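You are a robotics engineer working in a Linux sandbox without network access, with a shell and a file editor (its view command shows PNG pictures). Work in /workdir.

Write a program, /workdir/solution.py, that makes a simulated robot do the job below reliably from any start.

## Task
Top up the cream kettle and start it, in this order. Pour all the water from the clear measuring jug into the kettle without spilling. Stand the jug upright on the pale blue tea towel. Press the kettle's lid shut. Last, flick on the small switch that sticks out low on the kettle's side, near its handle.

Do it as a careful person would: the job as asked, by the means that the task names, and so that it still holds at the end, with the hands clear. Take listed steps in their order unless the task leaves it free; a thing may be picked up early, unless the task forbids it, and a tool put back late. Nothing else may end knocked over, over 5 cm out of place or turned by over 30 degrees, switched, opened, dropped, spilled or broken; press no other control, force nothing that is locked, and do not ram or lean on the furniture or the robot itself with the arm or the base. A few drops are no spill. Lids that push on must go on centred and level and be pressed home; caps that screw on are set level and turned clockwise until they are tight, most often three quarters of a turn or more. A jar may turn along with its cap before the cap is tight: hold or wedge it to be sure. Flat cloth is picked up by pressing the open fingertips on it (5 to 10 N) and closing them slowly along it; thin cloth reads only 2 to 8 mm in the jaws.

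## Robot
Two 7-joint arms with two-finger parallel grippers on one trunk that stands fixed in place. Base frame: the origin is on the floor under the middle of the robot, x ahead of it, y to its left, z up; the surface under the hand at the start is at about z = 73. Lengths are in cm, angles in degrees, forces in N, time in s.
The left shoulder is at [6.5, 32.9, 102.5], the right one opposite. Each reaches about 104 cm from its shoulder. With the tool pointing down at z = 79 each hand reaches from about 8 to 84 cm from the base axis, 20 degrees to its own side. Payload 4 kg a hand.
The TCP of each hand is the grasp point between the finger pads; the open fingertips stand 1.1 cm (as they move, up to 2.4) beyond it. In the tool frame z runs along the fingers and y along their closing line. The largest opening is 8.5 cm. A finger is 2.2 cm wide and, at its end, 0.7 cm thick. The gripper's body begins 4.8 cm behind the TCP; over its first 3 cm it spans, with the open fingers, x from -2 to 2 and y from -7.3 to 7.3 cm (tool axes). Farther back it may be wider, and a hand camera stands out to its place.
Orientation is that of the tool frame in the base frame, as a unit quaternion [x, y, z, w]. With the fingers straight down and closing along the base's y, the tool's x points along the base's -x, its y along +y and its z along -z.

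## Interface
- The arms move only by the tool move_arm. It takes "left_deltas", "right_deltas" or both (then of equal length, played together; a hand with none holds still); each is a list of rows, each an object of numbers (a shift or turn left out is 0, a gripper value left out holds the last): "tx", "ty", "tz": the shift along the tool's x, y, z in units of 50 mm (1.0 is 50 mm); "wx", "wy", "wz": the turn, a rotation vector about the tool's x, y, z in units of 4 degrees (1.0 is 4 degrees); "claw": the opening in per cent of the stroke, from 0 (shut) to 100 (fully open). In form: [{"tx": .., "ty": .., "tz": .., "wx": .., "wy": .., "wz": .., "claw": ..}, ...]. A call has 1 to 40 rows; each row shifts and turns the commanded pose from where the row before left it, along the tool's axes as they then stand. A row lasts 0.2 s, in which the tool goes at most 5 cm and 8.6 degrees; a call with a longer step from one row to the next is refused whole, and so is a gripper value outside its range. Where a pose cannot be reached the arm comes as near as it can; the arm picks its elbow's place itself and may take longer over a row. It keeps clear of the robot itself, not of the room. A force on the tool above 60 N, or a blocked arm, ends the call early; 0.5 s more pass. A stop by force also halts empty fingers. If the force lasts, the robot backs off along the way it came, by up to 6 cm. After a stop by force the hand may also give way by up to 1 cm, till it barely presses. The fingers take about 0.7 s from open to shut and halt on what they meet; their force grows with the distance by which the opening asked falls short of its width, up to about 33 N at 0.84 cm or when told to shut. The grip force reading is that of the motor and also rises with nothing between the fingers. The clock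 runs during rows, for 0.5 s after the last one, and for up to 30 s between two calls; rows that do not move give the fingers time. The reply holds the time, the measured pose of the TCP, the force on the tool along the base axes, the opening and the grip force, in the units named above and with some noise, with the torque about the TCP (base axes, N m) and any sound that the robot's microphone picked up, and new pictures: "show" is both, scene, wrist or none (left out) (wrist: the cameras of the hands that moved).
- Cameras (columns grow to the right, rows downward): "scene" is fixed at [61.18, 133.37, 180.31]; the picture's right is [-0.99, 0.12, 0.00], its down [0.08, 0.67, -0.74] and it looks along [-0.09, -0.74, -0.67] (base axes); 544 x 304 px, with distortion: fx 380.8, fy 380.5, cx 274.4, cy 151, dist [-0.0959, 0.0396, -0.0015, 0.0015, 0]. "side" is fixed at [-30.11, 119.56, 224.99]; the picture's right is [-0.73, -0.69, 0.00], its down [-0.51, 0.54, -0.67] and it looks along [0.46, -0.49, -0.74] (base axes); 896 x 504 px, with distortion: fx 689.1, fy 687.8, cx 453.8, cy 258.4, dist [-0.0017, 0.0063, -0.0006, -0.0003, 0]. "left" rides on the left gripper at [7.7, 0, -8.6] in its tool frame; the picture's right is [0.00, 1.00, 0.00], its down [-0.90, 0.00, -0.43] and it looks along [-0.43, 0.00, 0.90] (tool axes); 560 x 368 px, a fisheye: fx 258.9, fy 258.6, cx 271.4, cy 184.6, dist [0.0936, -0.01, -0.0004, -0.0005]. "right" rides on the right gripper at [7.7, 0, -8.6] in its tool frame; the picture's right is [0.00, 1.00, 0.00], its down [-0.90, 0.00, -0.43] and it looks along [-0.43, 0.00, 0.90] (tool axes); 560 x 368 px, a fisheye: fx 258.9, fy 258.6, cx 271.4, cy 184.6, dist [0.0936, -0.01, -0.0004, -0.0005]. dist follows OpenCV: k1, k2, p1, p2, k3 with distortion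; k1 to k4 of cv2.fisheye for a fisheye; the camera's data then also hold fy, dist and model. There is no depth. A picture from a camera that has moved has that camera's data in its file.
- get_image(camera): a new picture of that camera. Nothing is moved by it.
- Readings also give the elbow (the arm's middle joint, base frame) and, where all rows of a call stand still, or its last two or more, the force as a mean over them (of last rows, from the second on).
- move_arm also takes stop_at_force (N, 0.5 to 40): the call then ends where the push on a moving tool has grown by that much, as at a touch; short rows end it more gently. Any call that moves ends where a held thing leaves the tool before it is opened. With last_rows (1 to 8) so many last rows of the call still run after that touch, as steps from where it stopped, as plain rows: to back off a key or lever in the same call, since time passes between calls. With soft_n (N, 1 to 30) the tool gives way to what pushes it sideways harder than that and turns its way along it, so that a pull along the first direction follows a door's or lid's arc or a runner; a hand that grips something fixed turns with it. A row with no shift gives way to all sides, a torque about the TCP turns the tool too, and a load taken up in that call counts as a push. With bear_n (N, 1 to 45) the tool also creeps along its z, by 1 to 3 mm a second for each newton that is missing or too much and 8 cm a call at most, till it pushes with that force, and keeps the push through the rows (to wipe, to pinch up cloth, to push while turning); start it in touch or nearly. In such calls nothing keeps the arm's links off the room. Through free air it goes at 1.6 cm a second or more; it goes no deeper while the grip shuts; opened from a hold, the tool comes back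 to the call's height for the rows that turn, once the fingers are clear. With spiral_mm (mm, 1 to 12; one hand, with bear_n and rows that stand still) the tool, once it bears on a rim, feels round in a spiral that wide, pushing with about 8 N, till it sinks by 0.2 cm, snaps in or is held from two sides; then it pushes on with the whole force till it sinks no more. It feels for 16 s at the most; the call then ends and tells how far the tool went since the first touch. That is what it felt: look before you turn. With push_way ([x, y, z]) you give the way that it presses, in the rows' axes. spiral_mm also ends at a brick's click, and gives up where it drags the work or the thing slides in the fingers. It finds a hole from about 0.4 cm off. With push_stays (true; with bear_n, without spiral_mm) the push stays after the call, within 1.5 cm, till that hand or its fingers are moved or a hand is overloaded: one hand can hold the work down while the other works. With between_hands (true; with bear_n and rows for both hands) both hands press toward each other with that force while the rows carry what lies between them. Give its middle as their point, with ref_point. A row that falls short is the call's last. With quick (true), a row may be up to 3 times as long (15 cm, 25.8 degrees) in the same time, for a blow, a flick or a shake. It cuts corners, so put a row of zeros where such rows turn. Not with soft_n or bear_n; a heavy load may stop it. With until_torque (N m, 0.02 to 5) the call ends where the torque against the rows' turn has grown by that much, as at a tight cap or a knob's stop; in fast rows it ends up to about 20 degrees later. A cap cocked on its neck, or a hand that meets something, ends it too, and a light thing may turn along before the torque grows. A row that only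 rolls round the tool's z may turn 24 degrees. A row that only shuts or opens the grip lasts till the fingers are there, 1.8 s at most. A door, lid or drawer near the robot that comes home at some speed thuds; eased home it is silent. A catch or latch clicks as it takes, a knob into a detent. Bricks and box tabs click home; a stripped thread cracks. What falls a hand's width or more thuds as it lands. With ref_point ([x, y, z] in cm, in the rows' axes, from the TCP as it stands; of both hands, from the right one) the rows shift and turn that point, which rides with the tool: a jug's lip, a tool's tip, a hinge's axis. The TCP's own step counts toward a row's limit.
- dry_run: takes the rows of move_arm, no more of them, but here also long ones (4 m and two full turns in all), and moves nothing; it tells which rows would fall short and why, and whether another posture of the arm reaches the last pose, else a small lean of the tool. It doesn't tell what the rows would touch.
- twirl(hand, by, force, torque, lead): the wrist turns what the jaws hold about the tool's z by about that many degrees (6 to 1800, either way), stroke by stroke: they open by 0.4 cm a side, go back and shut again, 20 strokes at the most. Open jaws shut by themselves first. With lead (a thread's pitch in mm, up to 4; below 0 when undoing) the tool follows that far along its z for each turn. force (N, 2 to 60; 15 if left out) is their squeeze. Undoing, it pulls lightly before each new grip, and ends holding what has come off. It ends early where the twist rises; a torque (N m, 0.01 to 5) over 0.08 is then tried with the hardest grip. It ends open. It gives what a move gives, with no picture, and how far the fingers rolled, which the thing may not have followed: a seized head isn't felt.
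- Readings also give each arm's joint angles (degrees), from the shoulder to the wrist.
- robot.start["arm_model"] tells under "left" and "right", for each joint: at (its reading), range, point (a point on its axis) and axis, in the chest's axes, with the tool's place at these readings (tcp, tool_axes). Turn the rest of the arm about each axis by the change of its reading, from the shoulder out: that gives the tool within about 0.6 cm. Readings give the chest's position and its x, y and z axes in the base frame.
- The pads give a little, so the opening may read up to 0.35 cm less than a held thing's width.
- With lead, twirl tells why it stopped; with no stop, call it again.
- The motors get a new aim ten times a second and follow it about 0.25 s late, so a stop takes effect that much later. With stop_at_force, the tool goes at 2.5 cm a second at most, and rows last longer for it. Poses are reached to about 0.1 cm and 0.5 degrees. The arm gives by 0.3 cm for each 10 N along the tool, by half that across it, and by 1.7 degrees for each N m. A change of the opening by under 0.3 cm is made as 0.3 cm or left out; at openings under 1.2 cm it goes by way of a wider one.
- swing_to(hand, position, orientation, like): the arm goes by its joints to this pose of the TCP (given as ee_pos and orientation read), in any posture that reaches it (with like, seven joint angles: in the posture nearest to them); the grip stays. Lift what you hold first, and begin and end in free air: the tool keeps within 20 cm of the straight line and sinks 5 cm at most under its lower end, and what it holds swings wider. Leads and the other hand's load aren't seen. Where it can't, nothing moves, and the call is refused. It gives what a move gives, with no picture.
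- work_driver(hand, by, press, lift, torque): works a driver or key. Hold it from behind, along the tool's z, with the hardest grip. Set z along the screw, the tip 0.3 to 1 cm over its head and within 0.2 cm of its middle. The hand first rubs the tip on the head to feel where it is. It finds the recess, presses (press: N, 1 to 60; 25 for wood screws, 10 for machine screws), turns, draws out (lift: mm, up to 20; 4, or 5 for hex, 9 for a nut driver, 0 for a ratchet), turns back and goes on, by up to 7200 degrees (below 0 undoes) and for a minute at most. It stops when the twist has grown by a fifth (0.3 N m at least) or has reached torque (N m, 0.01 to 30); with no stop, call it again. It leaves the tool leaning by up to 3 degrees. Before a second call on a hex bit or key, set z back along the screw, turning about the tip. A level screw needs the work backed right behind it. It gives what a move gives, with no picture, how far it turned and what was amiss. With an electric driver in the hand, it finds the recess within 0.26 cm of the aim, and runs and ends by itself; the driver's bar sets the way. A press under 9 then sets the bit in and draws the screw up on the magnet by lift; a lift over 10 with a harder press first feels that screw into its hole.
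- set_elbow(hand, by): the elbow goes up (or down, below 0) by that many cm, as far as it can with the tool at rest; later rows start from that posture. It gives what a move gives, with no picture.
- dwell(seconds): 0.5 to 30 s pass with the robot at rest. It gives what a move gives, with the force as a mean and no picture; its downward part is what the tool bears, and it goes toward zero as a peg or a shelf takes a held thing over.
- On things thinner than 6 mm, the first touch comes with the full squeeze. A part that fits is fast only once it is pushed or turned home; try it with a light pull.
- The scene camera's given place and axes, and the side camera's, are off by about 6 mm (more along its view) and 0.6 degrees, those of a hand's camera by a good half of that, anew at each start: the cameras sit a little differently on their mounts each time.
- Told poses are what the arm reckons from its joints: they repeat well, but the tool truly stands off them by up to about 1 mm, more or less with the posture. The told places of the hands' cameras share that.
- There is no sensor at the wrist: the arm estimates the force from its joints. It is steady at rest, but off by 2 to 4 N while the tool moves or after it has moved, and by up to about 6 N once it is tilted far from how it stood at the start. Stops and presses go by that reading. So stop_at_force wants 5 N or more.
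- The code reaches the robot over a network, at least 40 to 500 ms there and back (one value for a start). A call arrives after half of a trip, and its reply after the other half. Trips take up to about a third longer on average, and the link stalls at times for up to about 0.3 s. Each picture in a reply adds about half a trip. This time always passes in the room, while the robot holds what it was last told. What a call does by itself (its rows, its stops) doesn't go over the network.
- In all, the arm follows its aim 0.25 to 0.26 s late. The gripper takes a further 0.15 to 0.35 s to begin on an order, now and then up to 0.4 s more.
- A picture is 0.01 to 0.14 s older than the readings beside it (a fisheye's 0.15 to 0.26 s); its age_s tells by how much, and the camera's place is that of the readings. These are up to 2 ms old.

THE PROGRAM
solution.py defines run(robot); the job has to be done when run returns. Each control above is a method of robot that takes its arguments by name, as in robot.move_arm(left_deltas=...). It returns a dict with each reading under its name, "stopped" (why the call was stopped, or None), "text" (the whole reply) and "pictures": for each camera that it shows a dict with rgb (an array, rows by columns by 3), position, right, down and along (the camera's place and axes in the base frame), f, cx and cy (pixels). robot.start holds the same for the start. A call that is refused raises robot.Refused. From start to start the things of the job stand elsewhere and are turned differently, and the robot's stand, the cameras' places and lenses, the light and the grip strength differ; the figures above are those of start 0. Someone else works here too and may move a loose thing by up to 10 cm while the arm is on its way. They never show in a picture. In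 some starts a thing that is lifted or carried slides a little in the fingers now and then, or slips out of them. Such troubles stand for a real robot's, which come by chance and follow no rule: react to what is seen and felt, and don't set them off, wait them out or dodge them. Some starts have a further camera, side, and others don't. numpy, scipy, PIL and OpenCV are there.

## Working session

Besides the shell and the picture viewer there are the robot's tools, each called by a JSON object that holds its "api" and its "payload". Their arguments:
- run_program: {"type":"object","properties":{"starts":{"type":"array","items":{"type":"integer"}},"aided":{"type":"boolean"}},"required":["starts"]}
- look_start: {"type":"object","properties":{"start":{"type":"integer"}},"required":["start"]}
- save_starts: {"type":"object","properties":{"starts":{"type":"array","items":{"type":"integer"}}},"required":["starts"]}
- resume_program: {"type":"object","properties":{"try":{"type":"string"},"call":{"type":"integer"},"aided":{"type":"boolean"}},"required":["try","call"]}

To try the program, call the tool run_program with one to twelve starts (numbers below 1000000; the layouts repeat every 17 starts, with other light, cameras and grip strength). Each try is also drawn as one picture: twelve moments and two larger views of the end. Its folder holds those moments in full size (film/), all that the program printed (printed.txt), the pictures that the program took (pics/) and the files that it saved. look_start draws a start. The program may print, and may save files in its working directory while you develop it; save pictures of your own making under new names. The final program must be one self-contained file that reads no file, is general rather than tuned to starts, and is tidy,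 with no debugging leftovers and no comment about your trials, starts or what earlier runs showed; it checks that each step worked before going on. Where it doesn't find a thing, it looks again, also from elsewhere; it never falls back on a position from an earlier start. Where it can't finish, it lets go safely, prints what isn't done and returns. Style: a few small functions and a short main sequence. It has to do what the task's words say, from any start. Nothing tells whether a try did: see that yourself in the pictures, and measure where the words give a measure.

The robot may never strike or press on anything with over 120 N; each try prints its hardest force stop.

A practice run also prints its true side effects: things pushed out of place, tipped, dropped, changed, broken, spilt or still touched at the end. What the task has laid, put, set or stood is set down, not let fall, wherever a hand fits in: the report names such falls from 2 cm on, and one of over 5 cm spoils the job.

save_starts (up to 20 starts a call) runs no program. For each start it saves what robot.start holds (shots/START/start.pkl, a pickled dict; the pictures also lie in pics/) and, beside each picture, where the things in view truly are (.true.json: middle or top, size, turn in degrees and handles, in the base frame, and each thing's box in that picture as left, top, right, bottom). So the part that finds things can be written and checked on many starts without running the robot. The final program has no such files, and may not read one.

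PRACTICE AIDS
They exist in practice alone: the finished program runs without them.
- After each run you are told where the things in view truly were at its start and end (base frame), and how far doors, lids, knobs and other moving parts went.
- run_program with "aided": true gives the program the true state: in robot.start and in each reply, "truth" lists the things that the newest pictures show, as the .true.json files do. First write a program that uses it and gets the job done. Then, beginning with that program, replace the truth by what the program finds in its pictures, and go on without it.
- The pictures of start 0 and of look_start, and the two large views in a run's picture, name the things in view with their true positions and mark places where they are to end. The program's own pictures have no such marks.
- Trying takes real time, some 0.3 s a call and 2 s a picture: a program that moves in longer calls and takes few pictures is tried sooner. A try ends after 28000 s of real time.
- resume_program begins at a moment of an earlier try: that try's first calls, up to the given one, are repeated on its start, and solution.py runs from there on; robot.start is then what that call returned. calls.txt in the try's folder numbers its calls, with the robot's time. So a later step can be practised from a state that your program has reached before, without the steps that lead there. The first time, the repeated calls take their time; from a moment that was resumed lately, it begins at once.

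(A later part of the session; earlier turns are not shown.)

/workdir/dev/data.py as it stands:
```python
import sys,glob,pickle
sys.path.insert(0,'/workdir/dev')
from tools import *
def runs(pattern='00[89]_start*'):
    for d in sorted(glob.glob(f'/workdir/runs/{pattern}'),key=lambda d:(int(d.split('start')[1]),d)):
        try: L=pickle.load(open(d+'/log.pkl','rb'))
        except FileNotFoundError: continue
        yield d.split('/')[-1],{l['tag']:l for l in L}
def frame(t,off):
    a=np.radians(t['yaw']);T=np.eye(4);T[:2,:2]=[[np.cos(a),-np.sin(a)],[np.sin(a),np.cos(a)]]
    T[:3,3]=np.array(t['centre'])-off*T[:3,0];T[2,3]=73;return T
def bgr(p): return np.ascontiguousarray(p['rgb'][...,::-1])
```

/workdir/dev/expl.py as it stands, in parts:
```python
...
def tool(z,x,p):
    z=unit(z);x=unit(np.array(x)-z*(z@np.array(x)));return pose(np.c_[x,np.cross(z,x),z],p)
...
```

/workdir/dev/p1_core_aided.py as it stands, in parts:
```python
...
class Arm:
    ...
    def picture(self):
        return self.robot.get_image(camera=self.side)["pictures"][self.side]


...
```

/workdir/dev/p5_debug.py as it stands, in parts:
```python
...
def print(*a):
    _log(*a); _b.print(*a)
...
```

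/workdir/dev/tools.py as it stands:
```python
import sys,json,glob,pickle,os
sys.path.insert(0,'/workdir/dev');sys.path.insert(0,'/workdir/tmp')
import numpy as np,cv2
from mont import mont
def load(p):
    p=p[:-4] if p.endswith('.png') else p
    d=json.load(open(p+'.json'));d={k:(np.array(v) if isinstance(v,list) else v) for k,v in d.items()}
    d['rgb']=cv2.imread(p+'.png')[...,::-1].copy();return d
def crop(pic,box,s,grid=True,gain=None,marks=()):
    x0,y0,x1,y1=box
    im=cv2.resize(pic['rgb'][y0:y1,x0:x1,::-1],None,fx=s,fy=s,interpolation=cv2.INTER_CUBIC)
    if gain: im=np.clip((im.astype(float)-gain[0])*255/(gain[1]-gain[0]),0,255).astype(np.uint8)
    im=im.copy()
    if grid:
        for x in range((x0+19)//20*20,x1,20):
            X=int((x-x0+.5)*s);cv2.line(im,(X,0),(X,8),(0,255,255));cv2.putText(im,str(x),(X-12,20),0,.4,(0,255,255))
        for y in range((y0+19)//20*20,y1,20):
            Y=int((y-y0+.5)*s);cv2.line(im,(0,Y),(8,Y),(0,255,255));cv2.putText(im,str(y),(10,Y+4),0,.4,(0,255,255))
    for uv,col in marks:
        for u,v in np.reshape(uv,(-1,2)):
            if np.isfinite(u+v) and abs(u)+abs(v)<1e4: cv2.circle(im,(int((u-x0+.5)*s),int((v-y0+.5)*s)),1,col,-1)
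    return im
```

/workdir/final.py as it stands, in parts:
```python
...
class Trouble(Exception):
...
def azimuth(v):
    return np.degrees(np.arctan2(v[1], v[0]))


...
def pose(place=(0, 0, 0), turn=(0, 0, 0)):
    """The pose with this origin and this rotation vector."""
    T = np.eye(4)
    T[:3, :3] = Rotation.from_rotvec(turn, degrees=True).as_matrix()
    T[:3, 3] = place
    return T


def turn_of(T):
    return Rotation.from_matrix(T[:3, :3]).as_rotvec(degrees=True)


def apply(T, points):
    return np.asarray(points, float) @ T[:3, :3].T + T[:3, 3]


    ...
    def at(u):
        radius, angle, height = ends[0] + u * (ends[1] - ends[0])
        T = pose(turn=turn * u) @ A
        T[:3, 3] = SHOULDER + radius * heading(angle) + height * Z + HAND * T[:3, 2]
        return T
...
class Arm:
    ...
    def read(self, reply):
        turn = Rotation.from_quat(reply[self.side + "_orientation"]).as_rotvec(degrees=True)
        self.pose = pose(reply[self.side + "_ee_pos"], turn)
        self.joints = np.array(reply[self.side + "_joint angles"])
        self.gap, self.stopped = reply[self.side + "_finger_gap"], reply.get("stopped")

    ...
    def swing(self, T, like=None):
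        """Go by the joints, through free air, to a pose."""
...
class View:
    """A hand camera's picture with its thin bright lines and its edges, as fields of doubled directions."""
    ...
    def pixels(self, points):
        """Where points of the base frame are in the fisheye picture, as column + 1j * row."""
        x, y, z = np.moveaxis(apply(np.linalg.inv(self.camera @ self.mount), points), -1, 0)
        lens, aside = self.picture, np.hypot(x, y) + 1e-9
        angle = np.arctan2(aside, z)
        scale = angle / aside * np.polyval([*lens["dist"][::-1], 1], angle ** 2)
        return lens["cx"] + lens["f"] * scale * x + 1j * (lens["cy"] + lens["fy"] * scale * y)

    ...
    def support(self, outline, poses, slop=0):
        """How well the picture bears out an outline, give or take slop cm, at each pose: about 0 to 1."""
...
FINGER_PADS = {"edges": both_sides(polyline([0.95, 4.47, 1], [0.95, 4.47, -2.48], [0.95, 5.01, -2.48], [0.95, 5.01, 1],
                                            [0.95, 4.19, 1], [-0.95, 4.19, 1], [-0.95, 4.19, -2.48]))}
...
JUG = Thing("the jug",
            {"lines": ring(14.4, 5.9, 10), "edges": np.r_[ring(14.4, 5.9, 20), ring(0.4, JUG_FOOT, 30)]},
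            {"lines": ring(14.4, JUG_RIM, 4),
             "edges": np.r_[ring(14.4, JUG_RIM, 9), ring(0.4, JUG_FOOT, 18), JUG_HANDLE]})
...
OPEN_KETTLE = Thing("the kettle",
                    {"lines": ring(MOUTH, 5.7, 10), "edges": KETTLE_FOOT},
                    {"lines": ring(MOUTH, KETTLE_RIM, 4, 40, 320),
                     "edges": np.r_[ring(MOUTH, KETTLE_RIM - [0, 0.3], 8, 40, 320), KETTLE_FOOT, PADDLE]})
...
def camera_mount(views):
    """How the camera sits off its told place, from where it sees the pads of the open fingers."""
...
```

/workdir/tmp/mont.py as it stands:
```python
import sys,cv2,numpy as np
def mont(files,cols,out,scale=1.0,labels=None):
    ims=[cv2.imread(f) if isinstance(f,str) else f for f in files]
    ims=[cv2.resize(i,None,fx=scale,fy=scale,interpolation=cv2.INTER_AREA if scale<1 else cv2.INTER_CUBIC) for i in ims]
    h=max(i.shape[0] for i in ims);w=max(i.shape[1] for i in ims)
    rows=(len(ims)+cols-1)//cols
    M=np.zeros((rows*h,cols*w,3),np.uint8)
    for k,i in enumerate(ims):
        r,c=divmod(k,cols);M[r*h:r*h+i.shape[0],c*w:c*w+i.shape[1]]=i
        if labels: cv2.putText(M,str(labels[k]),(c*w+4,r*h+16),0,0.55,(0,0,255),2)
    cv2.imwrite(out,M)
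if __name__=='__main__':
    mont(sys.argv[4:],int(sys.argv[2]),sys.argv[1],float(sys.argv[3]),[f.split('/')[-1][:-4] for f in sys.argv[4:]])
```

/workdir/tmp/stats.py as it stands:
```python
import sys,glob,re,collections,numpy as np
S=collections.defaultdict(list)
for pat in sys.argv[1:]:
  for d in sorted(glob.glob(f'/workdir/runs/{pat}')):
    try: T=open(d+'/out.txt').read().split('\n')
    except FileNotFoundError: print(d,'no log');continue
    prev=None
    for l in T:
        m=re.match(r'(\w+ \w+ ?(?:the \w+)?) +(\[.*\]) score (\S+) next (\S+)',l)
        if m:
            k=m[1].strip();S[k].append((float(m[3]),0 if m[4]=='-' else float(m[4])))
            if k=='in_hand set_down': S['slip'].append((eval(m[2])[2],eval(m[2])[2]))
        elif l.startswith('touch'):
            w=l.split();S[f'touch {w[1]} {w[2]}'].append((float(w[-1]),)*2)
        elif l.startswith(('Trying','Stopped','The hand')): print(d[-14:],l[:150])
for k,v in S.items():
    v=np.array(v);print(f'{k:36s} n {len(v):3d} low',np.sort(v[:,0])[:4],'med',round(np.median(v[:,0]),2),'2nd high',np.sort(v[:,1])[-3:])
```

{"api": "run_program", "payload": {"starts": [1700,1701,1702,1703,1704,1705,1706,1707,1708,1709,1710,1711]}}

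```text
start 1700: the program ran to its end; ended at 211 s after 77 calls; force stops 0; side effects: none; picture: runs/011_start1700/film.png
truly, at the start (base frame, cm): measuring jug middle [46.5, 61.5, 80.2], turned -166.0 degrees; kettle middle [67.0, 50.6, 84.4], turned -90.0 degrees; tea towel middle [44.9, -25.1, 73.1], its own corners [[57.8, -7.1, 73.1], [28.0, -12.1, 73.1], [32.5, -42.1, 73.1], [62.3, -37.1, 73.1]], 100% lying open; kettle lid middle [67.1, 48.4, 100.2], turned to 82.0 degrees (shut 0.0, open 82.0); kettle switch middle [57.4, 48.2, 76.8], turned to 0.0 degrees (shut 0.0, open 14.0); flask cup middle [75.0, 20.0, 96.2], turned -90.0 degrees; mug middle [40.0, 41.8, 77.7], turned 180.0 degrees
truly, at the end (base frame, cm): measuring jug middle [45.7, -24.1, 80.3], turned 11.0 degrees; kettle middle [67.0, 50.6, 84.4], turned -90.0 degrees; tea towel middle [44.9, -25.1, 73.1], its own corners [[57.8, -7.1, 73.1], [28.0, -12.1, 73.1], [32.5, -42.1, 73.1], [62.3, -37.1, 73.1]], 100% lying open; kettle lid middle [67.1, 53.4, 94.5], turned to -0.0 degrees (shut 0.0, open 82.0); kettle switch middle [57.5, 48.3, 75.8], turned to 14.0 degrees (shut 0.0, open 14.0); mug middle [40.0, 41.8, 77.7], turned 180.0 degrees; mug middle [55.0, 31.7, 77.7], turned -100.0 degrees; flask cup middle [75.0, 20.0, 96.2], turned -90.0 degrees; mug middle [37.0, 24.7, 77.7], turned -140.0 degrees; kettle base middle [67.0, 53.8, 74.1], turned -90.0 degrees; vacuum flask middle [75.0, 20.0, 85.6], turned -90.0 degrees
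truly, parts that move: kettle lid turns from 0 (shut) to 82 (open) degrees: 82 at the start, -0 to 82 on the way, -0 at the end; kettle switch turns from 0 (shut) to 14 (open) degrees: 0 at the start, 0 to 14 on the way, 14 at the end
Done: the kettle is topped up, shut and switched on, and the jug stands on the towel.

start 1701: the program ran to its end; ended at 227 s after 77 calls; force stops 0; side effects: none; picture: runs/011_start1701/film.png
truly, at the start (base frame, cm): measuring jug middle [46.8, 54.9, 80.2], turned -171.0 degrees; kettle middle [72.0, 50.6, 84.4], turned -90.0 degrees; tea towel middle [49.9, -25.1, 73.1], its own corners [[62.8, -7.1, 73.1], [33.0, -12.1, 73.1], [37.5, -42.2, 73.1], [67.3, -37.1, 73.1]], 100% lying open; kettle lid middle [72.1, 48.4, 100.2], turned to 82.0 degrees (shut 0.0, open 82.0); kettle switch middle [62.4, 48.2, 76.8], turned to 0.0 degrees (shut 0.0, open 14.0)
truly, at the end (base frame, cm): measuring jug middle [51.4, -24.8, 80.3], turned 20.0 degrees; kettle middle [72.0, 50.6, 84.4], turned -90.0 degrees; tea towel middle [49.9, -25.1, 73.1], its own corners [[62.8, -7.1, 73.1], [33.0, -12.1, 73.1], [37.5, -42.2, 73.1], [67.3, -37.1, 73.1]], 100% lying open; kettle lid middle [72.1, 53.4, 94.5], turned to -0.0 degrees (shut 0.0, open 82.0); kettle switch middle [62.5, 48.3, 75.8], turned to 14.0 degrees (shut 0.0, open 14.0); flask cup middle [80.0, 20.0, 96.2], turned -90.0 degrees; mug middle [37.0, 30.0, 77.7], turned 180.0 degrees; mug middle [52.1, 20.0, 77.7], turned -100.0 degrees; kettle base middle [72.0, 53.8, 74.1], turned -90.0 degrees; vacuum flask middle [80.0, 20.0, 85.6], turned -90.0 degrees
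truly, parts that move: kettle lid turns from 0 (shut) to 82 (open) degrees: 82 at the start, -0 to 82 on the way, -0 at the end; kettle switch turns from 0 (shut) to 14 (open) degrees: 0 at the start, 0 to 14 on the way, 14 at the end
Done: the kettle is topped up, shut and switched on, and the jug stands on the towel.

start 1702: the program ran to its end; ended at 208 s after 75 calls; force stops 0; side effects: none; picture: runs/011_start1702/film.png
truly, at the start (base frame, cm): measuring jug middle [54.4, 61.9, 80.2], turned 33.0 degrees; kettle middle [77.0, 50.6, 84.4], turned -90.0 degrees; tea towel middle [54.9, -25.1, 73.1], its own corners [[67.8, -7.1, 73.1], [38.0, -12.1, 73.1], [42.5, -42.2, 73.1], [72.3, -37.1, 73.1]], 100% lying open; kettle lid middle [77.1, 48.4, 100.2], turned to 82.0 degrees (shut 0.0, open 82.0); kettle switch middle [67.4, 48.2, 76.8], turned to 0.0 degrees (shut 0.0, open 14.0); mug middle [47.0, 16.4, 77.7], turned -140.0 degrees
truly, at the end (base frame, cm): measuring jug middle [55.4, -24.8, 80.3], turned 21.0 degrees; kettle middle [77.0, 50.6, 84.4], turned -90.0 degrees; tea towel middle [54.9, -25.1, 73.1], its own corners [[67.8, -7.1, 73.1], [38.0, -12.1, 73.1], [42.5, -42.2, 73.1], [72.3, -37.1, 73.1]], 100% lying open; kettle lid middle [77.1, 53.4, 94.5], turned to -0.0 degrees (shut 0.0, open 82.0); kettle switch middle [67.5, 48.3, 75.8], turned to 14.0 degrees (shut 0.0, open 14.0); mug middle [50.0, 33.5, 77.7], turned 180.0 degrees; flask cup middle [85.0, 20.0, 96.2], turned -90.0 degrees; mug middle [65.0, 23.4, 77.7], turned -100.0 degrees; kettle base middle [77.0, 53.8, 74.1], turned -90.0 degrees; mug middle [47.0, 16.4, 77.7], turned -140.0 degrees; vacuum flask middle [85.0, 20.0, 85.6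], turned -90.0 degrees
truly, parts that move: kettle lid turns from 0 (shut) to 82 (open) degrees: 82 at the start, -0 to 82 on the way, -0 at the end; kettle switch turns from 0 (shut) to 14 (open) degrees: 0 at the start, 0 to 14 on the way, 14 at the end; floor fan vanes turns from 0 (shut) to 180 (open) degrees: 0 at the start, 0 to 0 on the way, 0 at the end
Done: the kettle is topped up, shut and switched on, and the jug stands on the towel.

start 1703: the program ran to its end; ended at 232 s after 77 calls; force stops 0; side effects: none; picture: runs/011_start1703/film.png
truly, at the start (base frame, cm): measuring jug middle [43.9, 66.7, 80.2], turned -167.0 degrees; kettle middle [72.0, 55.6, 84.4], turned -90.0 degrees; tea towel middle [49.9, -20.1, 73.1], its own corners [[62.8, -2.1, 73.1], [33.0, -7.1, 73.1], [37.5, -37.2, 73.1], [67.3, -32.1, 73.1]], 100% lying open; kettle lid middle [72.1, 53.4, 100.2], turned to 82.0 degrees (shut 0.0, open 82.0); kettle switch middle [62.4, 53.2, 76.8], turned to 0.0 degrees (shut 0.0, open 14.0); mug middle [40.6, 35.0, 77.7], turned 180.0 degrees
truly, at the end (base frame, cm): measuring jug middle [51.0, -20.0, 80.3], turned 21.0 degrees; kettle middle [72.0, 55.6, 84.4], turned -90.0 degrees; tea towel middle [49.9, -20.1, 73.1], its own corners [[62.8, -2.1, 73.1], [33.0, -7.1, 73.1], [37.5, -37.2, 73.1], [67.3, -32.1, 73.1]], 100% lying open; kettle lid middle [72.1, 58.4, 94.5], turned to -0.0 degrees (shut 0.0, open 82.0); kettle switch middle [62.5, 53.3, 75.8], turned to 14.0 degrees (shut 0.0, open 14.0); mug middle [40.6, 35.0, 77.7], turned 180.0 degrees; flask cup middle [80.0, 25.0, 96.2], turned -90.0 degrees; mug middle [55.6, 25.0, 77.7], turned -100.0 degrees; kettle base middle [72.0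, 58.8, 74.1], turned -90.0 degrees; vacuum flask middle [80.0, 25.0, 85.6], turned -90.0 degrees
truly, parts that move: kettle lid turns from 0 (shut) to 82 (open) degrees: 82 at the start, -0 to 82 on the way, -0 at the end; kettle switch turns from 0 (shut) to 14 (open) degrees: 0 at the start, 0 to 14 on the way, 14 at the end
Done: the kettle is topped up, shut and switched on, and the jug stands on the towel.

start 1704: the program ran to its end; ended at 208 s after 76 calls; force stops 0; side effects: none; picture: runs/011_start1704/film.png
truly, at the start (base frame, cm): measuring jug middle [48.7, 65.7, 80.2], turned 65.0 degrees; kettle middle [72.0, 55.6, 84.4], turned -90.0 degrees; tea towel middle [49.9, -20.1, 73.1], its own corners [[62.8, -2.1, 73.1], [33.0, -7.1, 73.1], [37.5, -37.2, 73.1], [67.3, -32.1, 73.1]], 100% lying open; kettle lid middle [72.1, 53.4, 100.2], turned to 82.0 degrees (shut 0.0, open 82.0); kettle switch middle [62.4, 53.2, 76.8], turned to 0.0 degrees (shut 0.0, open 14.0); mug middle [45.0, 43.1, 77.7], turned 180.0 degrees
truly, at the end (base frame, cm): measuring jug middle [50.6, -19.7, 80.3], turned 20.0 degrees; kettle middle [72.0, 55.6, 84.4], turned -90.0 degrees; tea towel middle [49.9, -20.1, 73.1], its own corners [[62.8, -2.1, 73.1], [33.0, -7.1, 73.1], [37.5, -37.2, 73.1], [67.3, -32.1, 73.1]], 100% lying open; kettle lid middle [72.1, 58.4, 94.5], turned to -0.0 degrees (shut 0.0, open 82.0); kettle switch middle [62.5, 53.3, 75.8], turned to 14.0 degrees (shut 0.0, open 14.0); mug middle [45.0, 43.1, 77.7], turned 180.0 degrees; mug middle [60.0, 33.1, 77.7], turned -100.0 degrees; flask cup middle [80.0, 25.0, 96.2], turned -90.0 degrees; mug middle [42.0, 26.1, 77.7], turned -140.0 degrees; kettle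 base middle [72.0, 58.8, 74.1], turned -90.0 degrees; vacuum flask middle [80.0, 25.0, 85.6], turned -90.0 degrees
truly, parts that move: kettle lid turns from 0 (shut) to 82 (open) degrees: 82 at the start, -0 to 82 on the way, -0 at the end; kettle switch turns from 0 (shut) to 14 (open) degrees: 0 at the start, 0 to 14 on the way, 14 at the end; floor fan vanes turns from 0 (shut) to 180 (open) degrees: 0 at the start, 0 to 0 on the way, 0 at the end
Done: the kettle is topped up, shut and switched on, and the jug stands on the towel.

start 1705: the program ran to its end; ended at 232 s after 75 calls; force stops 0; side effects: none; picture: runs/011_start1705/film.png
truly, at the start (base frame, cm): measuring jug middle [38.9, 54.9, 80.2], turned -136.0 degrees; kettle middle [72.0, 50.6, 84.4], turned -90.0 degrees; tea towel middle [49.9, -25.1, 73.1], its own corners [[62.8, -7.1, 73.1], [33.0, -12.1, 73.1], [37.5, -42.2, 73.1], [67.3, -37.1, 73.1]], 100% lying open; kettle lid middle [72.1, 48.4, 100.2], turned to 82.0 degrees (shut 0.0, open 82.0); kettle switch middle [62.4, 48.2, 76.8], turned to 0.0 degrees (shut 0.0, open 14.0); mug middle [41.1, 30.0, 77.7], turned 180.0 degrees; mug middle [38.0, 13.0, 77.7], turned -140.0 degrees; flask cup middle [80.0, 20.0, 96.2], turned -90.0 degrees
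truly, at the end (base frame, cm): measuring jug middle [51.3, -24.7, 80.3], turned 17.0 degrees; kettle middle [72.0, 50.6, 84.4], turned -90.0 degrees; tea towel middle [49.9, -25.1, 73.1], its own corners [[62.8, -7.1, 73.1], [33.0, -12.1, 73.1], [37.5, -42.2, 73.1], [67.3, -37.1, 73.1]], 100% lying open; kettle lid middle [72.1, 53.4, 94.5], turned to -0.0 degrees (shut 0.0, open 82.0); kettle switch middle [62.5, 48.3, 75.9], turned to 14.0 degrees (shut 0.0, open 14.0); mug middle [41.1, 30.0, 77.7], turned 180.0 degrees; flask cup middle [80.0, 20.0, 96.2], turned -90.0 degrees; mug middle [56.1, 20.0, 77.7], turned -100.0 degrees; kettle base middle [72.0, 53.8, 74.1], turned -90.0 degrees; vacuum flask middle [80.0, 20.0, 85.6], turned -90.0 degrees
truly, parts that move: kettle lid turns from 0 (shut) to 82 (open) degrees: 82 at the start, -0 to 82 on the way, -0 at the end; kettle switch turns from 0 (shut) to 14 (open) degrees: 0 at the start, 0 to 14 on the way, 14 at the end
Done: the kettle is topped up, shut and switched on, and the jug stands on the towel.

start 1706: the program ran to its end; ended at 215 s after 84 calls; force stops 0; side effects: none; picture: runs/011_start1706/film.png
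truly, at the start (base frame, cm): measuring jug middle [54.5, 62.4, 80.2], turned 118.0 degrees; kettle middle [77.0, 50.6, 84.4], turned -90.0 degrees; tea towel middle [54.9, -25.1, 73.1], its own corners [[67.8, -7.1, 73.1], [38.0, -12.1, 73.1], [42.5, -42.2, 73.1], [72.3, -37.1, 73.1]], 100% lying open; kettle lid middle [77.1, 48.4, 100.2], turned to 82.0 degrees (shut 0.0, open 82.0); kettle switch middle [67.4, 48.2, 76.8], turned to 0.0 degrees (shut 0.0, open 14.0); mug middle [37.7, 13.0, 77.7], turned -140.0 degrees
truly, at the end (base frame, cm): measuring jug middle [54.4, -24.0, 80.3], turned 21.0 degrees; kettle middle [77.0, 50.6, 84.4], turned -90.0 degrees; tea towel middle [54.9, -25.1, 73.1], its own corners [[67.8, -7.1, 73.1], [38.0, -12.1, 73.1], [42.5, -42.2, 73.1], [72.3, -37.1, 73.1]], 100% lying open; kettle lid middle [77.1, 53.4, 94.5], turned to -0.0 degrees (shut 0.0, open 82.0); kettle switch middle [67.5, 48.3, 75.8], turned to 14.0 degrees (shut 0.0, open 14.0); flask cup middle [85.0, 20.0, 96.2], turned -90.0 degrees; mug middle [40.7, 30.0, 77.7], turned 180.0 degrees; mug middle [55.7, 20.0, 77.7], turned -100.0 degrees; kettle base middle [77.0, 53.8, 74.1], turned -90.0 degrees; vacuum flask middle [85.0, 20.0, 85.6], turned -90.0 degrees
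truly, parts that move: kettle lid turns from 0 (shut) to 82 (open) degrees: 82 at the start, -0 to 82 on the way, -0 at the end; kettle switch turns from 0 (shut) to 14 (open) degrees: 0 at the start, 0 to 14 on the way, 14 at the end
Trying again: it found no way there; nothing moved
Done: the kettle is topped up, shut and switched on, and the jug stands on the towel.

start 1707: the program ran to its end; ended at 379 s after 140 calls; force stops 0; side effects: none; picture: runs/011_start1707/film.png
truly, at the start (base frame, cm): measuring jug middle [34.0, 51.1, 80.2], turned 4.0 degrees; kettle middle [72.0, 50.6, 84.4], turned -90.0 degrees; tea towel middle [49.9, -25.1, 73.1], its own corners [[62.8, -7.1, 73.1], [33.0, -12.1, 73.1], [37.5, -42.2, 73.1], [67.3, -37.1, 73.1]], 100% lying open; kettle lid middle [72.1, 48.4, 100.2], turned to 82.0 degrees (shut 0.0, open 82.0); kettle switch middle [62.4, 48.2, 76.8], turned to 0.0 degrees (shut 0.0, open 14.0); mug middle [42.0, 3.1, 77.7], turned -140.0 degrees; flask cup middle [80.0, 20.0, 96.2], turned -90.0 degrees
truly, at the end (base frame, cm): measuring jug middle [50.4, -25.2, 80.3], turned 17.0 degrees; kettle middle [72.0, 50.6, 84.4], turned -90.0 degrees; tea towel middle [49.9, -25.1, 73.1], its own corners [[62.8, -7.1, 73.1], [33.0, -12.1, 73.1], [37.5, -42.2, 73.1], [67.3, -37.1, 73.1]], 100% lying open; kettle lid middle [72.1, 53.4, 94.5], turned to -0.0 degrees (shut 0.0, open 82.0); kettle switch middle [62.5, 48.3, 75.8], turned to 14.0 degrees (shut 0.0, open 14.0); flask cup middle [80.0, 20.0, 96.2], turned -90.0 degrees; mug middle [45.0, 20.1, 77.7], turned 180.0 degrees; kettle base middle [72.0, 53.8, 74.1], turned -90.0 degrees; vacuum flask middle [80.0, 20.0, 85.6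], turned -90.0 degrees; mug middle [60.0, 10.1, 77.7], turned -100.0 degrees
truly, parts that move: kettle lid turns from 0 (shut) to 82 (open) degrees: 82 at the start, -0 to 82 on the way, -0 at the end; kettle switch turns from 0 (shut) to 14 (open) degrees: 0 at the start, 0 to 14 on the way, 14 at the end
Trying again: the jug is not where it was
Trying again: the jug is not where it was
Trying again: the jug is not where it was
Trying again: the jug is not where it was
Done: the kettle is topped up, shut and switched on, and the jug stands on the towel.

start 1708: the program ran to its end; ended at 206 s after 77 calls; force stops 0; side effects: none; picture: runs/011_start1708/film.png
truly, at the start (base frame, cm): measuring jug middle [35.9, 61.8, 80.2], turned 156.0 degrees; kettle middle [72.0, 50.6, 84.4], turned -90.0 degrees; tea towel middle [49.9, -25.1, 73.1], its own corners [[62.8, -7.1, 73.1], [33.0, -12.1, 73.1], [37.5, -42.2, 73.1], [67.3, -37.1, 73.1]], 100% lying open; kettle lid middle [72.1, 48.4, 100.2], turned to 82.0 degrees (shut 0.0, open 82.0); kettle switch middle [62.4, 48.2, 76.8], turned to 0.0 degrees (shut 0.0, open 14.0); mug middle [45.0, 41.5, 77.7], turned 180.0 degrees
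truly, at the end (base frame, cm): measuring jug middle [50.6, -25.3, 80.3], turned 18.0 degrees; kettle middle [72.0, 50.6, 84.4], turned -90.0 degrees; tea towel middle [49.9, -25.1, 73.1], its own corners [[62.8, -7.1, 73.1], [33.0, -12.1, 73.1], [37.5, -42.2, 73.1], [67.3, -37.1, 73.1]], 100% lying open; kettle lid middle [72.1, 53.4, 94.5], turned to -0.0 degrees (shut 0.0, open 82.0); kettle switch middle [62.5, 48.3, 75.8], turned to 14.0 degrees (shut 0.0, open 14.0); mug middle [45.0, 41.5, 77.7], turned 180.0 degrees; mug middle [60.0, 31.4, 77.7], turned -100.0 degrees; flask cup middle [80.0, 20.0, 96.2], turned -90.0 degrees; mug middle [42.0, 24.4, 77.7], turned -140.0 degrees; kettle base middle [72.0, 53.8, 74.1], turned -90.0 degrees; vacuum flask middle [80.0, 20.0, 85.6], turned -90.0 degrees
truly, parts that move: kettle lid turns from 0 (shut) to 82 (open) degrees: 82 at the start, -0 to 82 on the way, -0 at the end; kettle switch turns from 0 (shut) to 14 (open) degrees: 0 at the start, 0 to 14 on the way, 14 at the end; floor fan vanes turns from 0 (shut) to 180 (open) degrees: 0 at the start, 0 to 0 on the way, 0 at the end
Done: the kettle is topped up, shut and switched on, and the jug stands on the towel.

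start 1709: the program ran to its end; ended at 225 s after 77 calls; force stops 0; side effects: none; picture: runs/011_start1709/film.png
truly, at the start (base frame, cm): measuring jug middle [33.7, 56.4, 80.2], turned -163.0 degrees; kettle middle [72.0, 50.6, 84.4], turned -90.0 degrees; tea towel middle [49.9, -25.1, 73.1], its own corners [[62.8, -7.1, 73.1], [33.0, -12.1, 73.1], [37.5, -42.2, 73.1], [67.3, -37.1, 73.1]], 100% lying open; kettle lid middle [72.1, 48.4, 100.2], turned to 82.0 degrees (shut 0.0, open 82.0); kettle switch middle [62.4, 48.2, 76.8], turned to 0.0 degrees (shut 0.0, open 14.0); flask cup middle [80.0, 20.0, 96.2], turned -90.0 degrees
truly, at the end (base frame, cm): measuring jug middle [50.7, -25.2, 80.3], turned 18.0 degrees; kettle middle [72.0, 50.6, 84.4], turned -90.0 degrees; tea towel middle [49.9, -25.1, 73.1], its own corners [[62.8, -7.1, 73.1], [33.0, -12.1, 73.1], [37.5, -42.2, 73.1], [67.3, -37.1, 73.1]], 100% lying open; kettle lid middle [72.1, 53.4, 94.5], turned to -0.0 degrees (shut 0.0, open 82.0); kettle switch middle [62.5, 48.3, 75.8], turned to 14.0 degrees (shut 0.0, open 14.0); mug middle [45.0, 36.3, 77.7], turned 180.0 degrees; mug middle [60.0, 26.3, 77.7], turned -100.0 degrees; flask cup middle [80.0, 20.0, 96.2], turned -90.0 degrees; kettle base middle [72.0, 53.8, 74.1], turned -90.0 degrees; mug middle [42.0, 19.3, 77.7], turned -140.0 degrees; vacuum flask middle [80.0, 20.0, 85.6], turned -90.0 degrees
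truly, parts that move: kettle lid turns from 0 (shut) to 82 (open) degrees: 82 at the start, -0 to 82 on the way, -0 at the end; kettle switch turns from 0 (shut) to 14 (open) degrees: 0 at the start, 0 to 14 on the way, 14 at the end
Done: the kettle is topped up, shut and switched on, and the jug stands on the towel.

start 1710: the program ran to its end; ended at 211 s after 77 calls; force stops 0; side effects: none; picture: runs/011_start1710/film.png
truly, at the start (base frame, cm): measuring jug middle [45.3, 59.4, 80.2], turned 109.0 degrees; kettle middle [67.0, 55.6, 84.4], turned -90.0 degrees; tea towel middle [44.9, -20.1, 73.1], its own corners [[57.8, -2.1, 73.1], [28.0, -7.1, 73.1], [32.5, -37.1, 73.1], [62.3, -32.1, 73.1]], 100% lying open; kettle lid middle [67.1, 53.4, 100.2], turned to 82.0 degrees (shut 0.0, open 82.0); kettle switch middle [57.4, 53.2, 76.8], turned to 0.0 degrees (shut 0.0, open 14.0); mug middle [40.0, 43.4, 77.7], turned 180.0 degrees; mug middle [37.0, 26.4, 77.7], turned -140.0 degrees
truly, at the end (base frame, cm): measuring jug middle [45.7, -19.9, 80.3], turned 18.0 degrees; kettle middle [67.0, 55.6, 84.4], turned -90.0 degrees; tea towel middle [44.9, -20.1, 73.1], its own corners [[57.8, -2.1, 73.1], [28.0, -7.1, 73.1], [32.5, -37.1, 73.1], [62.3, -32.1, 73.1]], 100% lying open; kettle lid middle [67.1, 58.4, 94.5], turned to -0.0 degrees (shut 0.0, open 82.0); kettle switch middle [57.5, 53.3, 75.8], turned to 14.0 degrees (shut 0.0, open 14.0); mug middle [40.0, 43.4, 77.7], turned 180.0 degrees; mug middle [55.0, 33.4, 77.7], turned -100.0 degrees; flask cup middle [75.0, 25.0, 96.2], turned -90.0 degrees; mug middle [37.0, 26.4, 77.7], turned -140.0 degrees; kettle base middle [67.0, 58.8, 74.1], turned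 -90.0 degrees; vacuum flask middle [75.0, 25.0, 85.6], turned -90.0 degrees
truly, parts that move: kettle lid turns from 0 (shut) to 82 (open) degrees: 82 at the start, -0 to 82 on the way, -0 at the end; kettle switch turns from 0 (shut) to 14 (open) degrees: 0 at the start, 0 to 14 on the way, 14 at the end
Done: the kettle is topped up, shut and switched on, and the jug stands on the towel.

start 1711: the program ran to its end; ended at 214 s after 77 calls; force stops 0; side effects: none; picture: runs/011_start1711/film.png
truly, at the start (base frame, cm): measuring jug middle [46.0, 54.3, 80.2], turned 109.0 degrees; kettle middle [72.0, 50.6, 84.4], turned -90.0 degrees; tea towel middle [49.9, -25.1, 73.1], its own corners [[62.8, -7.1, 73.1], [33.0, -12.1, 73.1], [37.5, -42.2, 73.1], [67.3, -37.1, 73.1]], 100% lying open; kettle lid middle [72.1, 48.4, 100.2], turned to 82.0 degrees (shut 0.0, open 82.0); kettle switch middle [62.4, 48.2, 76.8], turned to 0.0 degrees (shut 0.0, open 14.0); flask cup middle [80.0, 20.0, 96.2], turned -90.0 degrees; mug middle [42.0, 16.5, 77.7], turned -140.0 degrees
truly, at the end (base frame, cm): measuring jug middle [50.4, -24.6, 80.4], turned 16.0 degrees; kettle middle [72.0, 50.6, 84.4], turned -90.0 degrees; tea towel middle [49.9, -25.1, 73.1], its own corners [[62.8, -7.1, 73.1], [33.0, -12.1, 73.1], [37.5, -42.2, 73.1], [67.3, -37.1, 73.1]], 100% lying open; kettle lid middle [72.1, 53.4, 94.5], turned to -0.0 degrees (shut 0.0, open 82.0); kettle switch middle [62.5, 48.3, 75.9], turned to 14.0 degrees (shut 0.0, open 14.0); mug middle [45.0, 33.5, 77.7], turned 180.0 degrees; flask cup middle [80.0, 20.0, 96.2], turned -90.0 degrees; mug middle [60.0, 23.5, 77.7], turned -100.0 degrees; kettle base middle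 [72.0, 53.8, 74.1], turned -90.0 degrees; mug middle [42.0, 16.5, 77.7], turned -140.0 degrees; vacuum flask middle [80.0, 20.0, 85.6], turned -90.0 degrees
truly, parts that move: kettle lid turns from 0 (shut) to 82 (open) degrees: 82 at the start, -0 to 82 on the way, -0 at the end; kettle switch turns from 0 (shut) to 14 (open) degrees: 0 at the start, 0 to 14 on the way, 14 at the end
Done: the kettle is topped up, shut and switched on, and the jug stands on the towel.
```

```bash
cd /workdir && python tmp/stats.py '011_*'
```

```text
/011_start1706 Trying again: it found no way there; nothing moved
/011_start1707 Trying again: the jug is not where it was
/011_start1707 Trying again: the jug is not where it was
/011_start1707 Trying again: the jug is not where it was
/011_start1707 Trying again: the jug is not where it was
camera_mount survey                  n  17 low [0.75 0.75 0.75 0.76] med 0.78 2nd high [0. 0. 0.]
find survey the jug                  n  17 low [0.33 0.34 0.35 0.35] med 0.37 2nd high [0.19 0.19 0.19]
find survey the kettle               n  12 low [0.39 0.4  0.41 0.41] med 0.42 2nd high [0.06 0.06 0.09]
find approach the jug                n  56 low [0.26 0.27 0.27 0.27] med 0.55 2nd high [0.34 0.34 0.35]
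find turn_jug the jug                n  12 low [0.37 0.49 0.49 0.5 ] med 0.52 2nd high [0.27 0.28 0.28]
find carry_to_kettle the kettle      n  12 low [0.54 0.56 0.58 0.6 ] med 0.61 2nd high [0.   0.18 0.25]
in_hand pour                         n  12 low [0.39 0.41 0.42 0.43] med 0.46 2nd high [0. 0. 0.]
find_towel stand_on_towel            n  12 low [0.83 0.84 0.85 0.85] med 0.85 2nd high [0. 0. 0.]
in_hand set_down                     n  12 low [0.34 0.37 0.38 0.4 ] med 0.45 2nd high [0. 0. 0.]
slip                                 n  12 low [-1.   -0.58 -0.25  0.17] med 0.42 2nd high [ 9.38 10.54 20.75]
touch 6 True                         n  12 low [1.13 1.39 1.49 1.52] med 1.6 2nd high [1.69 1.74 1.82]
find stand_on_towel the jug          n  12 low [0.33 0.38 0.43 0.43] med 0.5 2nd high [0.18 0.18 0.2 ]
find shut_lid the kettle             n  24 low [0.54 0.55 0.56 0.57] med 0.64 2nd high [0.38 0.38 0.38]
touch 10 True                        n  12 low [1.8  1.85 1.86 1.88] med 1.88 2nd high [1.91 1.91 2.06]
find switch_on the kettle            n  12 low [0.39 0.4  0.41 0.42] med 0.44 2nd high [0.23 0.23 0.29]
touch 8 False                        n  12 low [0.13 0.14 0.18 0.19] med 0.22 2nd high [0.23 0.26 0.4 ]
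```

```bash
cd /workdir
grep -v 'camera_mount' runs/011_start1707/out.txt | grep -v swing | head -24 | cut -c1-100; head -22 runs/011_start1706/out.txt | tail -15 | cut -c1-120; cd runs/011_start1707/pics && ls *left.png | head -12 | tr '\n' ' '; python /workdir/tmp/mont.py /workdir/tmp/m.png 2 1.0 $(ls *left.png | head -6 | tail -2)
```

```text
find survey the jug [33.14, 51.12, 3.08] score 0.33 next 0.16 cpu 4.7
find survey the kettle [72.58, 53.8, -90.42] score 0.41 next 0.05 cpu 4.3
plan 50
find approach the jug [32.86, 50.96, 3.42] score 0.46 next 0.19 cpu 0.9
find approach the jug [32.65, 51.0, 3.75] score 0.43 next 0.17 cpu 1.0
find turn_jug the jug [32.74, 50.83, 53.0] score 0.5 next 0.18 cpu 0.9
plan 0
find approach the jug [32.83, 50.25, 54.33] score 0.39 next 0.21 cpu 1.0
find approach the jug [32.4, 49.82, 53.58] score 0.27 next 0.16 cpu 1.2
Trying again: the jug is not where it was
find survey the jug [33.14, 50.8, 53.5] score 0.34 next 0.16 cpu 3.8
plan 0
find approach the jug [32.84, 50.29, 53.83] score 0.39 next 0.22 cpu 0.9
find approach the jug [32.58, 49.51, 55.17] score 0.27 next 0.17 cpu 0.9
Trying again: the jug is not where it was
find survey the jug [33.14, 50.86, 53.08] score 0.35 next 0.17 cpu 3.5
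plan 0
find approach the jug [32.82, 50.33, 53.92] score 0.36 next 0.21 cpu 0.8
find approach the jug [32.38, 49.76, 53.83] score 0.26 next 0.17 cpu 0.9
Trying again: the jug is not where it was
find survey the jug [33.17, 50.8, 53.58] score 0.35 next 0.16 cpu 4.2
plan 0
find approach the jug [32.83, 50.3, 54.42] score 0.38 next 0.22 cpu 0.8
find approach the jug [32.51, 49.65, 54.79] score 0.27 next 0.16 cpu 1.0
plan -10
  swing left [-39, 37, 2, 36, -1, 106, -79] [-39, 38, 0, 36, 0, 107, -80]
find approach the jug [55.24, 60.95, 118.13] score 0.65 next 0.3 cpu 0.9
find approach the jug [55.25, 61.06, 118.63] score 0.47 next 0.22 cpu 0.8
find turn_jug the jug [55.22, 60.99, 108.21] score 0.55 next 0.23 cpu 0.7
plan 0
  swing left [-39, 36, 0, 38, 0, 106, -70] [-40, 10, 0, 95, 68, 0, -90]
Trying again: it found no way there; nothing moved
  swing left [-12, -10, 0, 97, -1, 52, 1] [-12, -9, 0, 97, 0, 52, 0]
  swing left [-32, 11, 3, 65, 0, 91, 0] [-34, 11, 0, 65, 0, 91, -1]
  swing left [-20, -20, 0, 100, 6, 76, -15] [-19, -19, 0, 100, 6, 77, -16]
camera_mount survey  [-0.3, -0.64, -0.24, 0.28] score 0.78 next - cpu 1.2
find survey the jug [55.28, 61.17, 109.0] score 0.53 next 0.18 cpu 3.7
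plan 0
  swing left [-41, 10, -1, 95, 63, 0, -55] [-40, 10, 0, 95, 71, 0, -63]
000_left.png 005_left.png 007_left.png 010_left.png 014_left.png 016_left.png 024_left.png 032_left.png 034_left.png 043_left.png 045_left.png 048_left.png 
```

View /workdir/tmp/m.png

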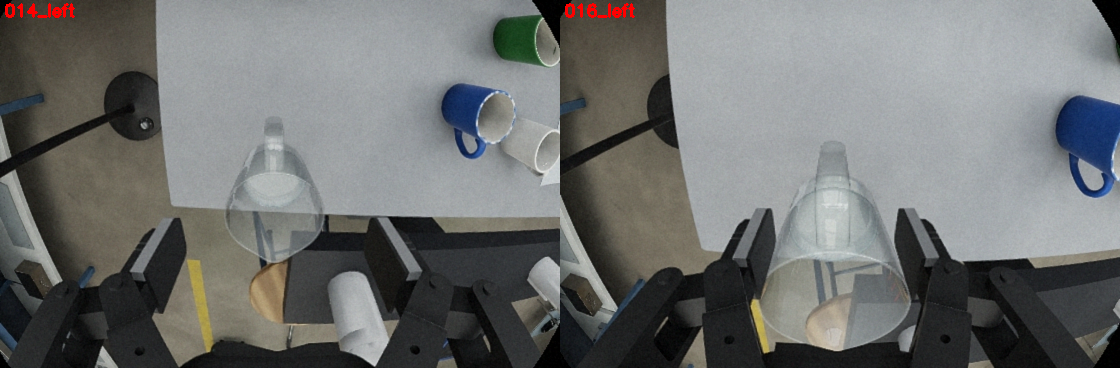

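```bash
cd /workdir && grep -h camera_mount runs/011_start1707/out.txt | cut -c1-70; grep -h -m1 camera_mount runs/011_start17*/out.txt | cut -c20-70 | tr '\n' ';'; echo; cat > dev/live.py <<'E'
"""final.py + loaders for the pictures of un-aided runs"""
import sys;sys.path.insert(0,'/workdir/dev')
from data import *
exec(open('/workdir/final.py').read())
np.set_printoptions(linewidth=200,suppress=True,precision=2)
_l=next(runs())[1]['over1'];_v=View(_l['pic'],_l['tool'],np.eye(4));CAM_IN_TOOL=np.linalg.inv(_l['tool'])@_v.camera
def views_of(run,cam='left',mount=np.eye(4)):
    V=[]
    for f in sorted(glob.glob(f'/workdir/runs/{run}/pics/*_{cam}.png')):
        v=View(load(f),None,mount);v.tool=v.camera@np.linalg.inv(CAM_IN_TOOL);v.name=f[-12:-4];V.append(v)
    return V
def overlay(v,outline,T,box=None,s=1,gain=None):
    pts=np.concatenate([apply(T,p.mean(1)) for p in outline.values()]);at=v.pixels(pts)
    if box is None: box=(0,0,*v.picture['rgb'].shape[1::-1])
    return crop(v.picture,box,s,False,gain,[(np.c_[at.real,at.imag],(0,0,255))])
def numbers(F): return np.r_[F[:2,3],azimuth(F[:,0])]
E
cat > tmp/t.py <<'E'
import sys;sys.path.insert(0,'/workdir/dev')
from live import *
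V=views_of('011_start1707');m=camera_mount(V[1:4]);print(np.linalg.inv(m)[:3,3],turn_of(m))
for v in V: v.mount=m
J=pose([32.5,51.0,73],Z*4);J2=pose([32.5,51.0,73],Z*54);K=pose([72,53.8,73],Z*-90)
def err(p):
    for v in V: v.mount=np.linalg.inv(pose(p[:3],p[3:]))
    return
def score(P,slop):
    out=[]
    for p in P:
        err(p);out.append(np.mean([v.support(JUG.outline,J[None],slop)[0] for v in V[1:6]]+[v.support(OPEN_KETTLE.outline,K[None],slop)[0] for v in V[1:3]]+[v.support(FINGER_PADS,v.tool[None],slop/3)[0] for v in V[1:4]]))
    return np.array(out)
from scipy.optimize import minimize
best=None
for x0 in (np.zeros(6),np.r_[np.linalg.inv(m)[:3,3],0,0,0]):
    x=x0
    for slop in (.5,.2,0):
        r=minimize(lambda p:-score([p],slop)[0],x,method='Nelder-Mead',options=dict(initial_simplex=x+np.r_[np.zeros((1,6)),np.eye(6)*(.1+slop/2)],maxfev=500));x=r.x
    print(x,-r.fun)
    if best is None or r.fun<best.fun: best=r
ims=[]
for mm in (m,np.linalg.inv(pose(best.x[:3],best.x[3:]))):
    V[2].mount=mm;print(V[2].support(FINGER_PADS,V[2].tool[None]))
    ims+=[overlay(V[2],FINGER_PADS,V[2].tool,(110,200,210,310),4),overlay(V[2],FINGER_PADS,V[2].tool,(340,200,440,310),4)]
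mont(ims,4,'/workdir/tmp/m.png')
E
python tmp/t.py
```

```text
camera_mount survey  [0.1, -0.5, -0.48, 0.0] score 0.76 next - cpu 1.2
camera_mount survey  [0.11, -0.48, -0.5, 0.06] score 0.75 next - cpu 1
camera_mount survey  [0.12, -0.52, -0.43, 0.01] score 0.76 next - cpu 
camera_mount survey  [0.11, -0.5, -0.48, 0.11] score 0.76 next - cpu 0
camera_mount survey  [0.11, -0.52, -0.48, 0.01] score 0.76 next - cpu 
  [-0.02, -0.12, -0.09, 0.2] score 0.77 next - cpu ;  [-0.13, -0.15, 0.58, 0.21] score 0.8 next - cpu 1;  [0.32, 0.13, -0.89, 0.29] score 0.79 next - cpu 1;  [0.47, -0.09, -0.15, 0.02] score 0.78 next - cpu ;  [-0.38, 0.05, -0.08, 0.16] score 0.79 next - cpu ;  [-0.08, -0.13, -0.92, -0.26] score 0.75 next - cp;  [-0.3, -0.65, -0.25, 0.21] score 0.78 next - cpu ;  [0.1, -0.5, -0.48, 0.0] score 0.76 next - cpu 1.2;  [-0.08, -0.3, -0.26, -0.11] score 0.8 next - cpu ;  [-0.35, -0.2, -1.05, -0.18] score 0.79 next - cpu;  [-0.12, 0.05, -0.77, -0.22] score 0.75 next - cpu;  [0.09, 0.35, -0.35, 0.24] score 0.8 next - cpu 1.;
[ 0.09 -0.45 -0.49] [ 0.    0.   -0.01]
[ 0.03 -0.31 -0.54  0.86  0.32  0.04] 0.532334282464301
[ 0.03 -0.31 -0.54  0.86  0.32  0.04] 0.532334471661706
[0.77]
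[0.76]
```

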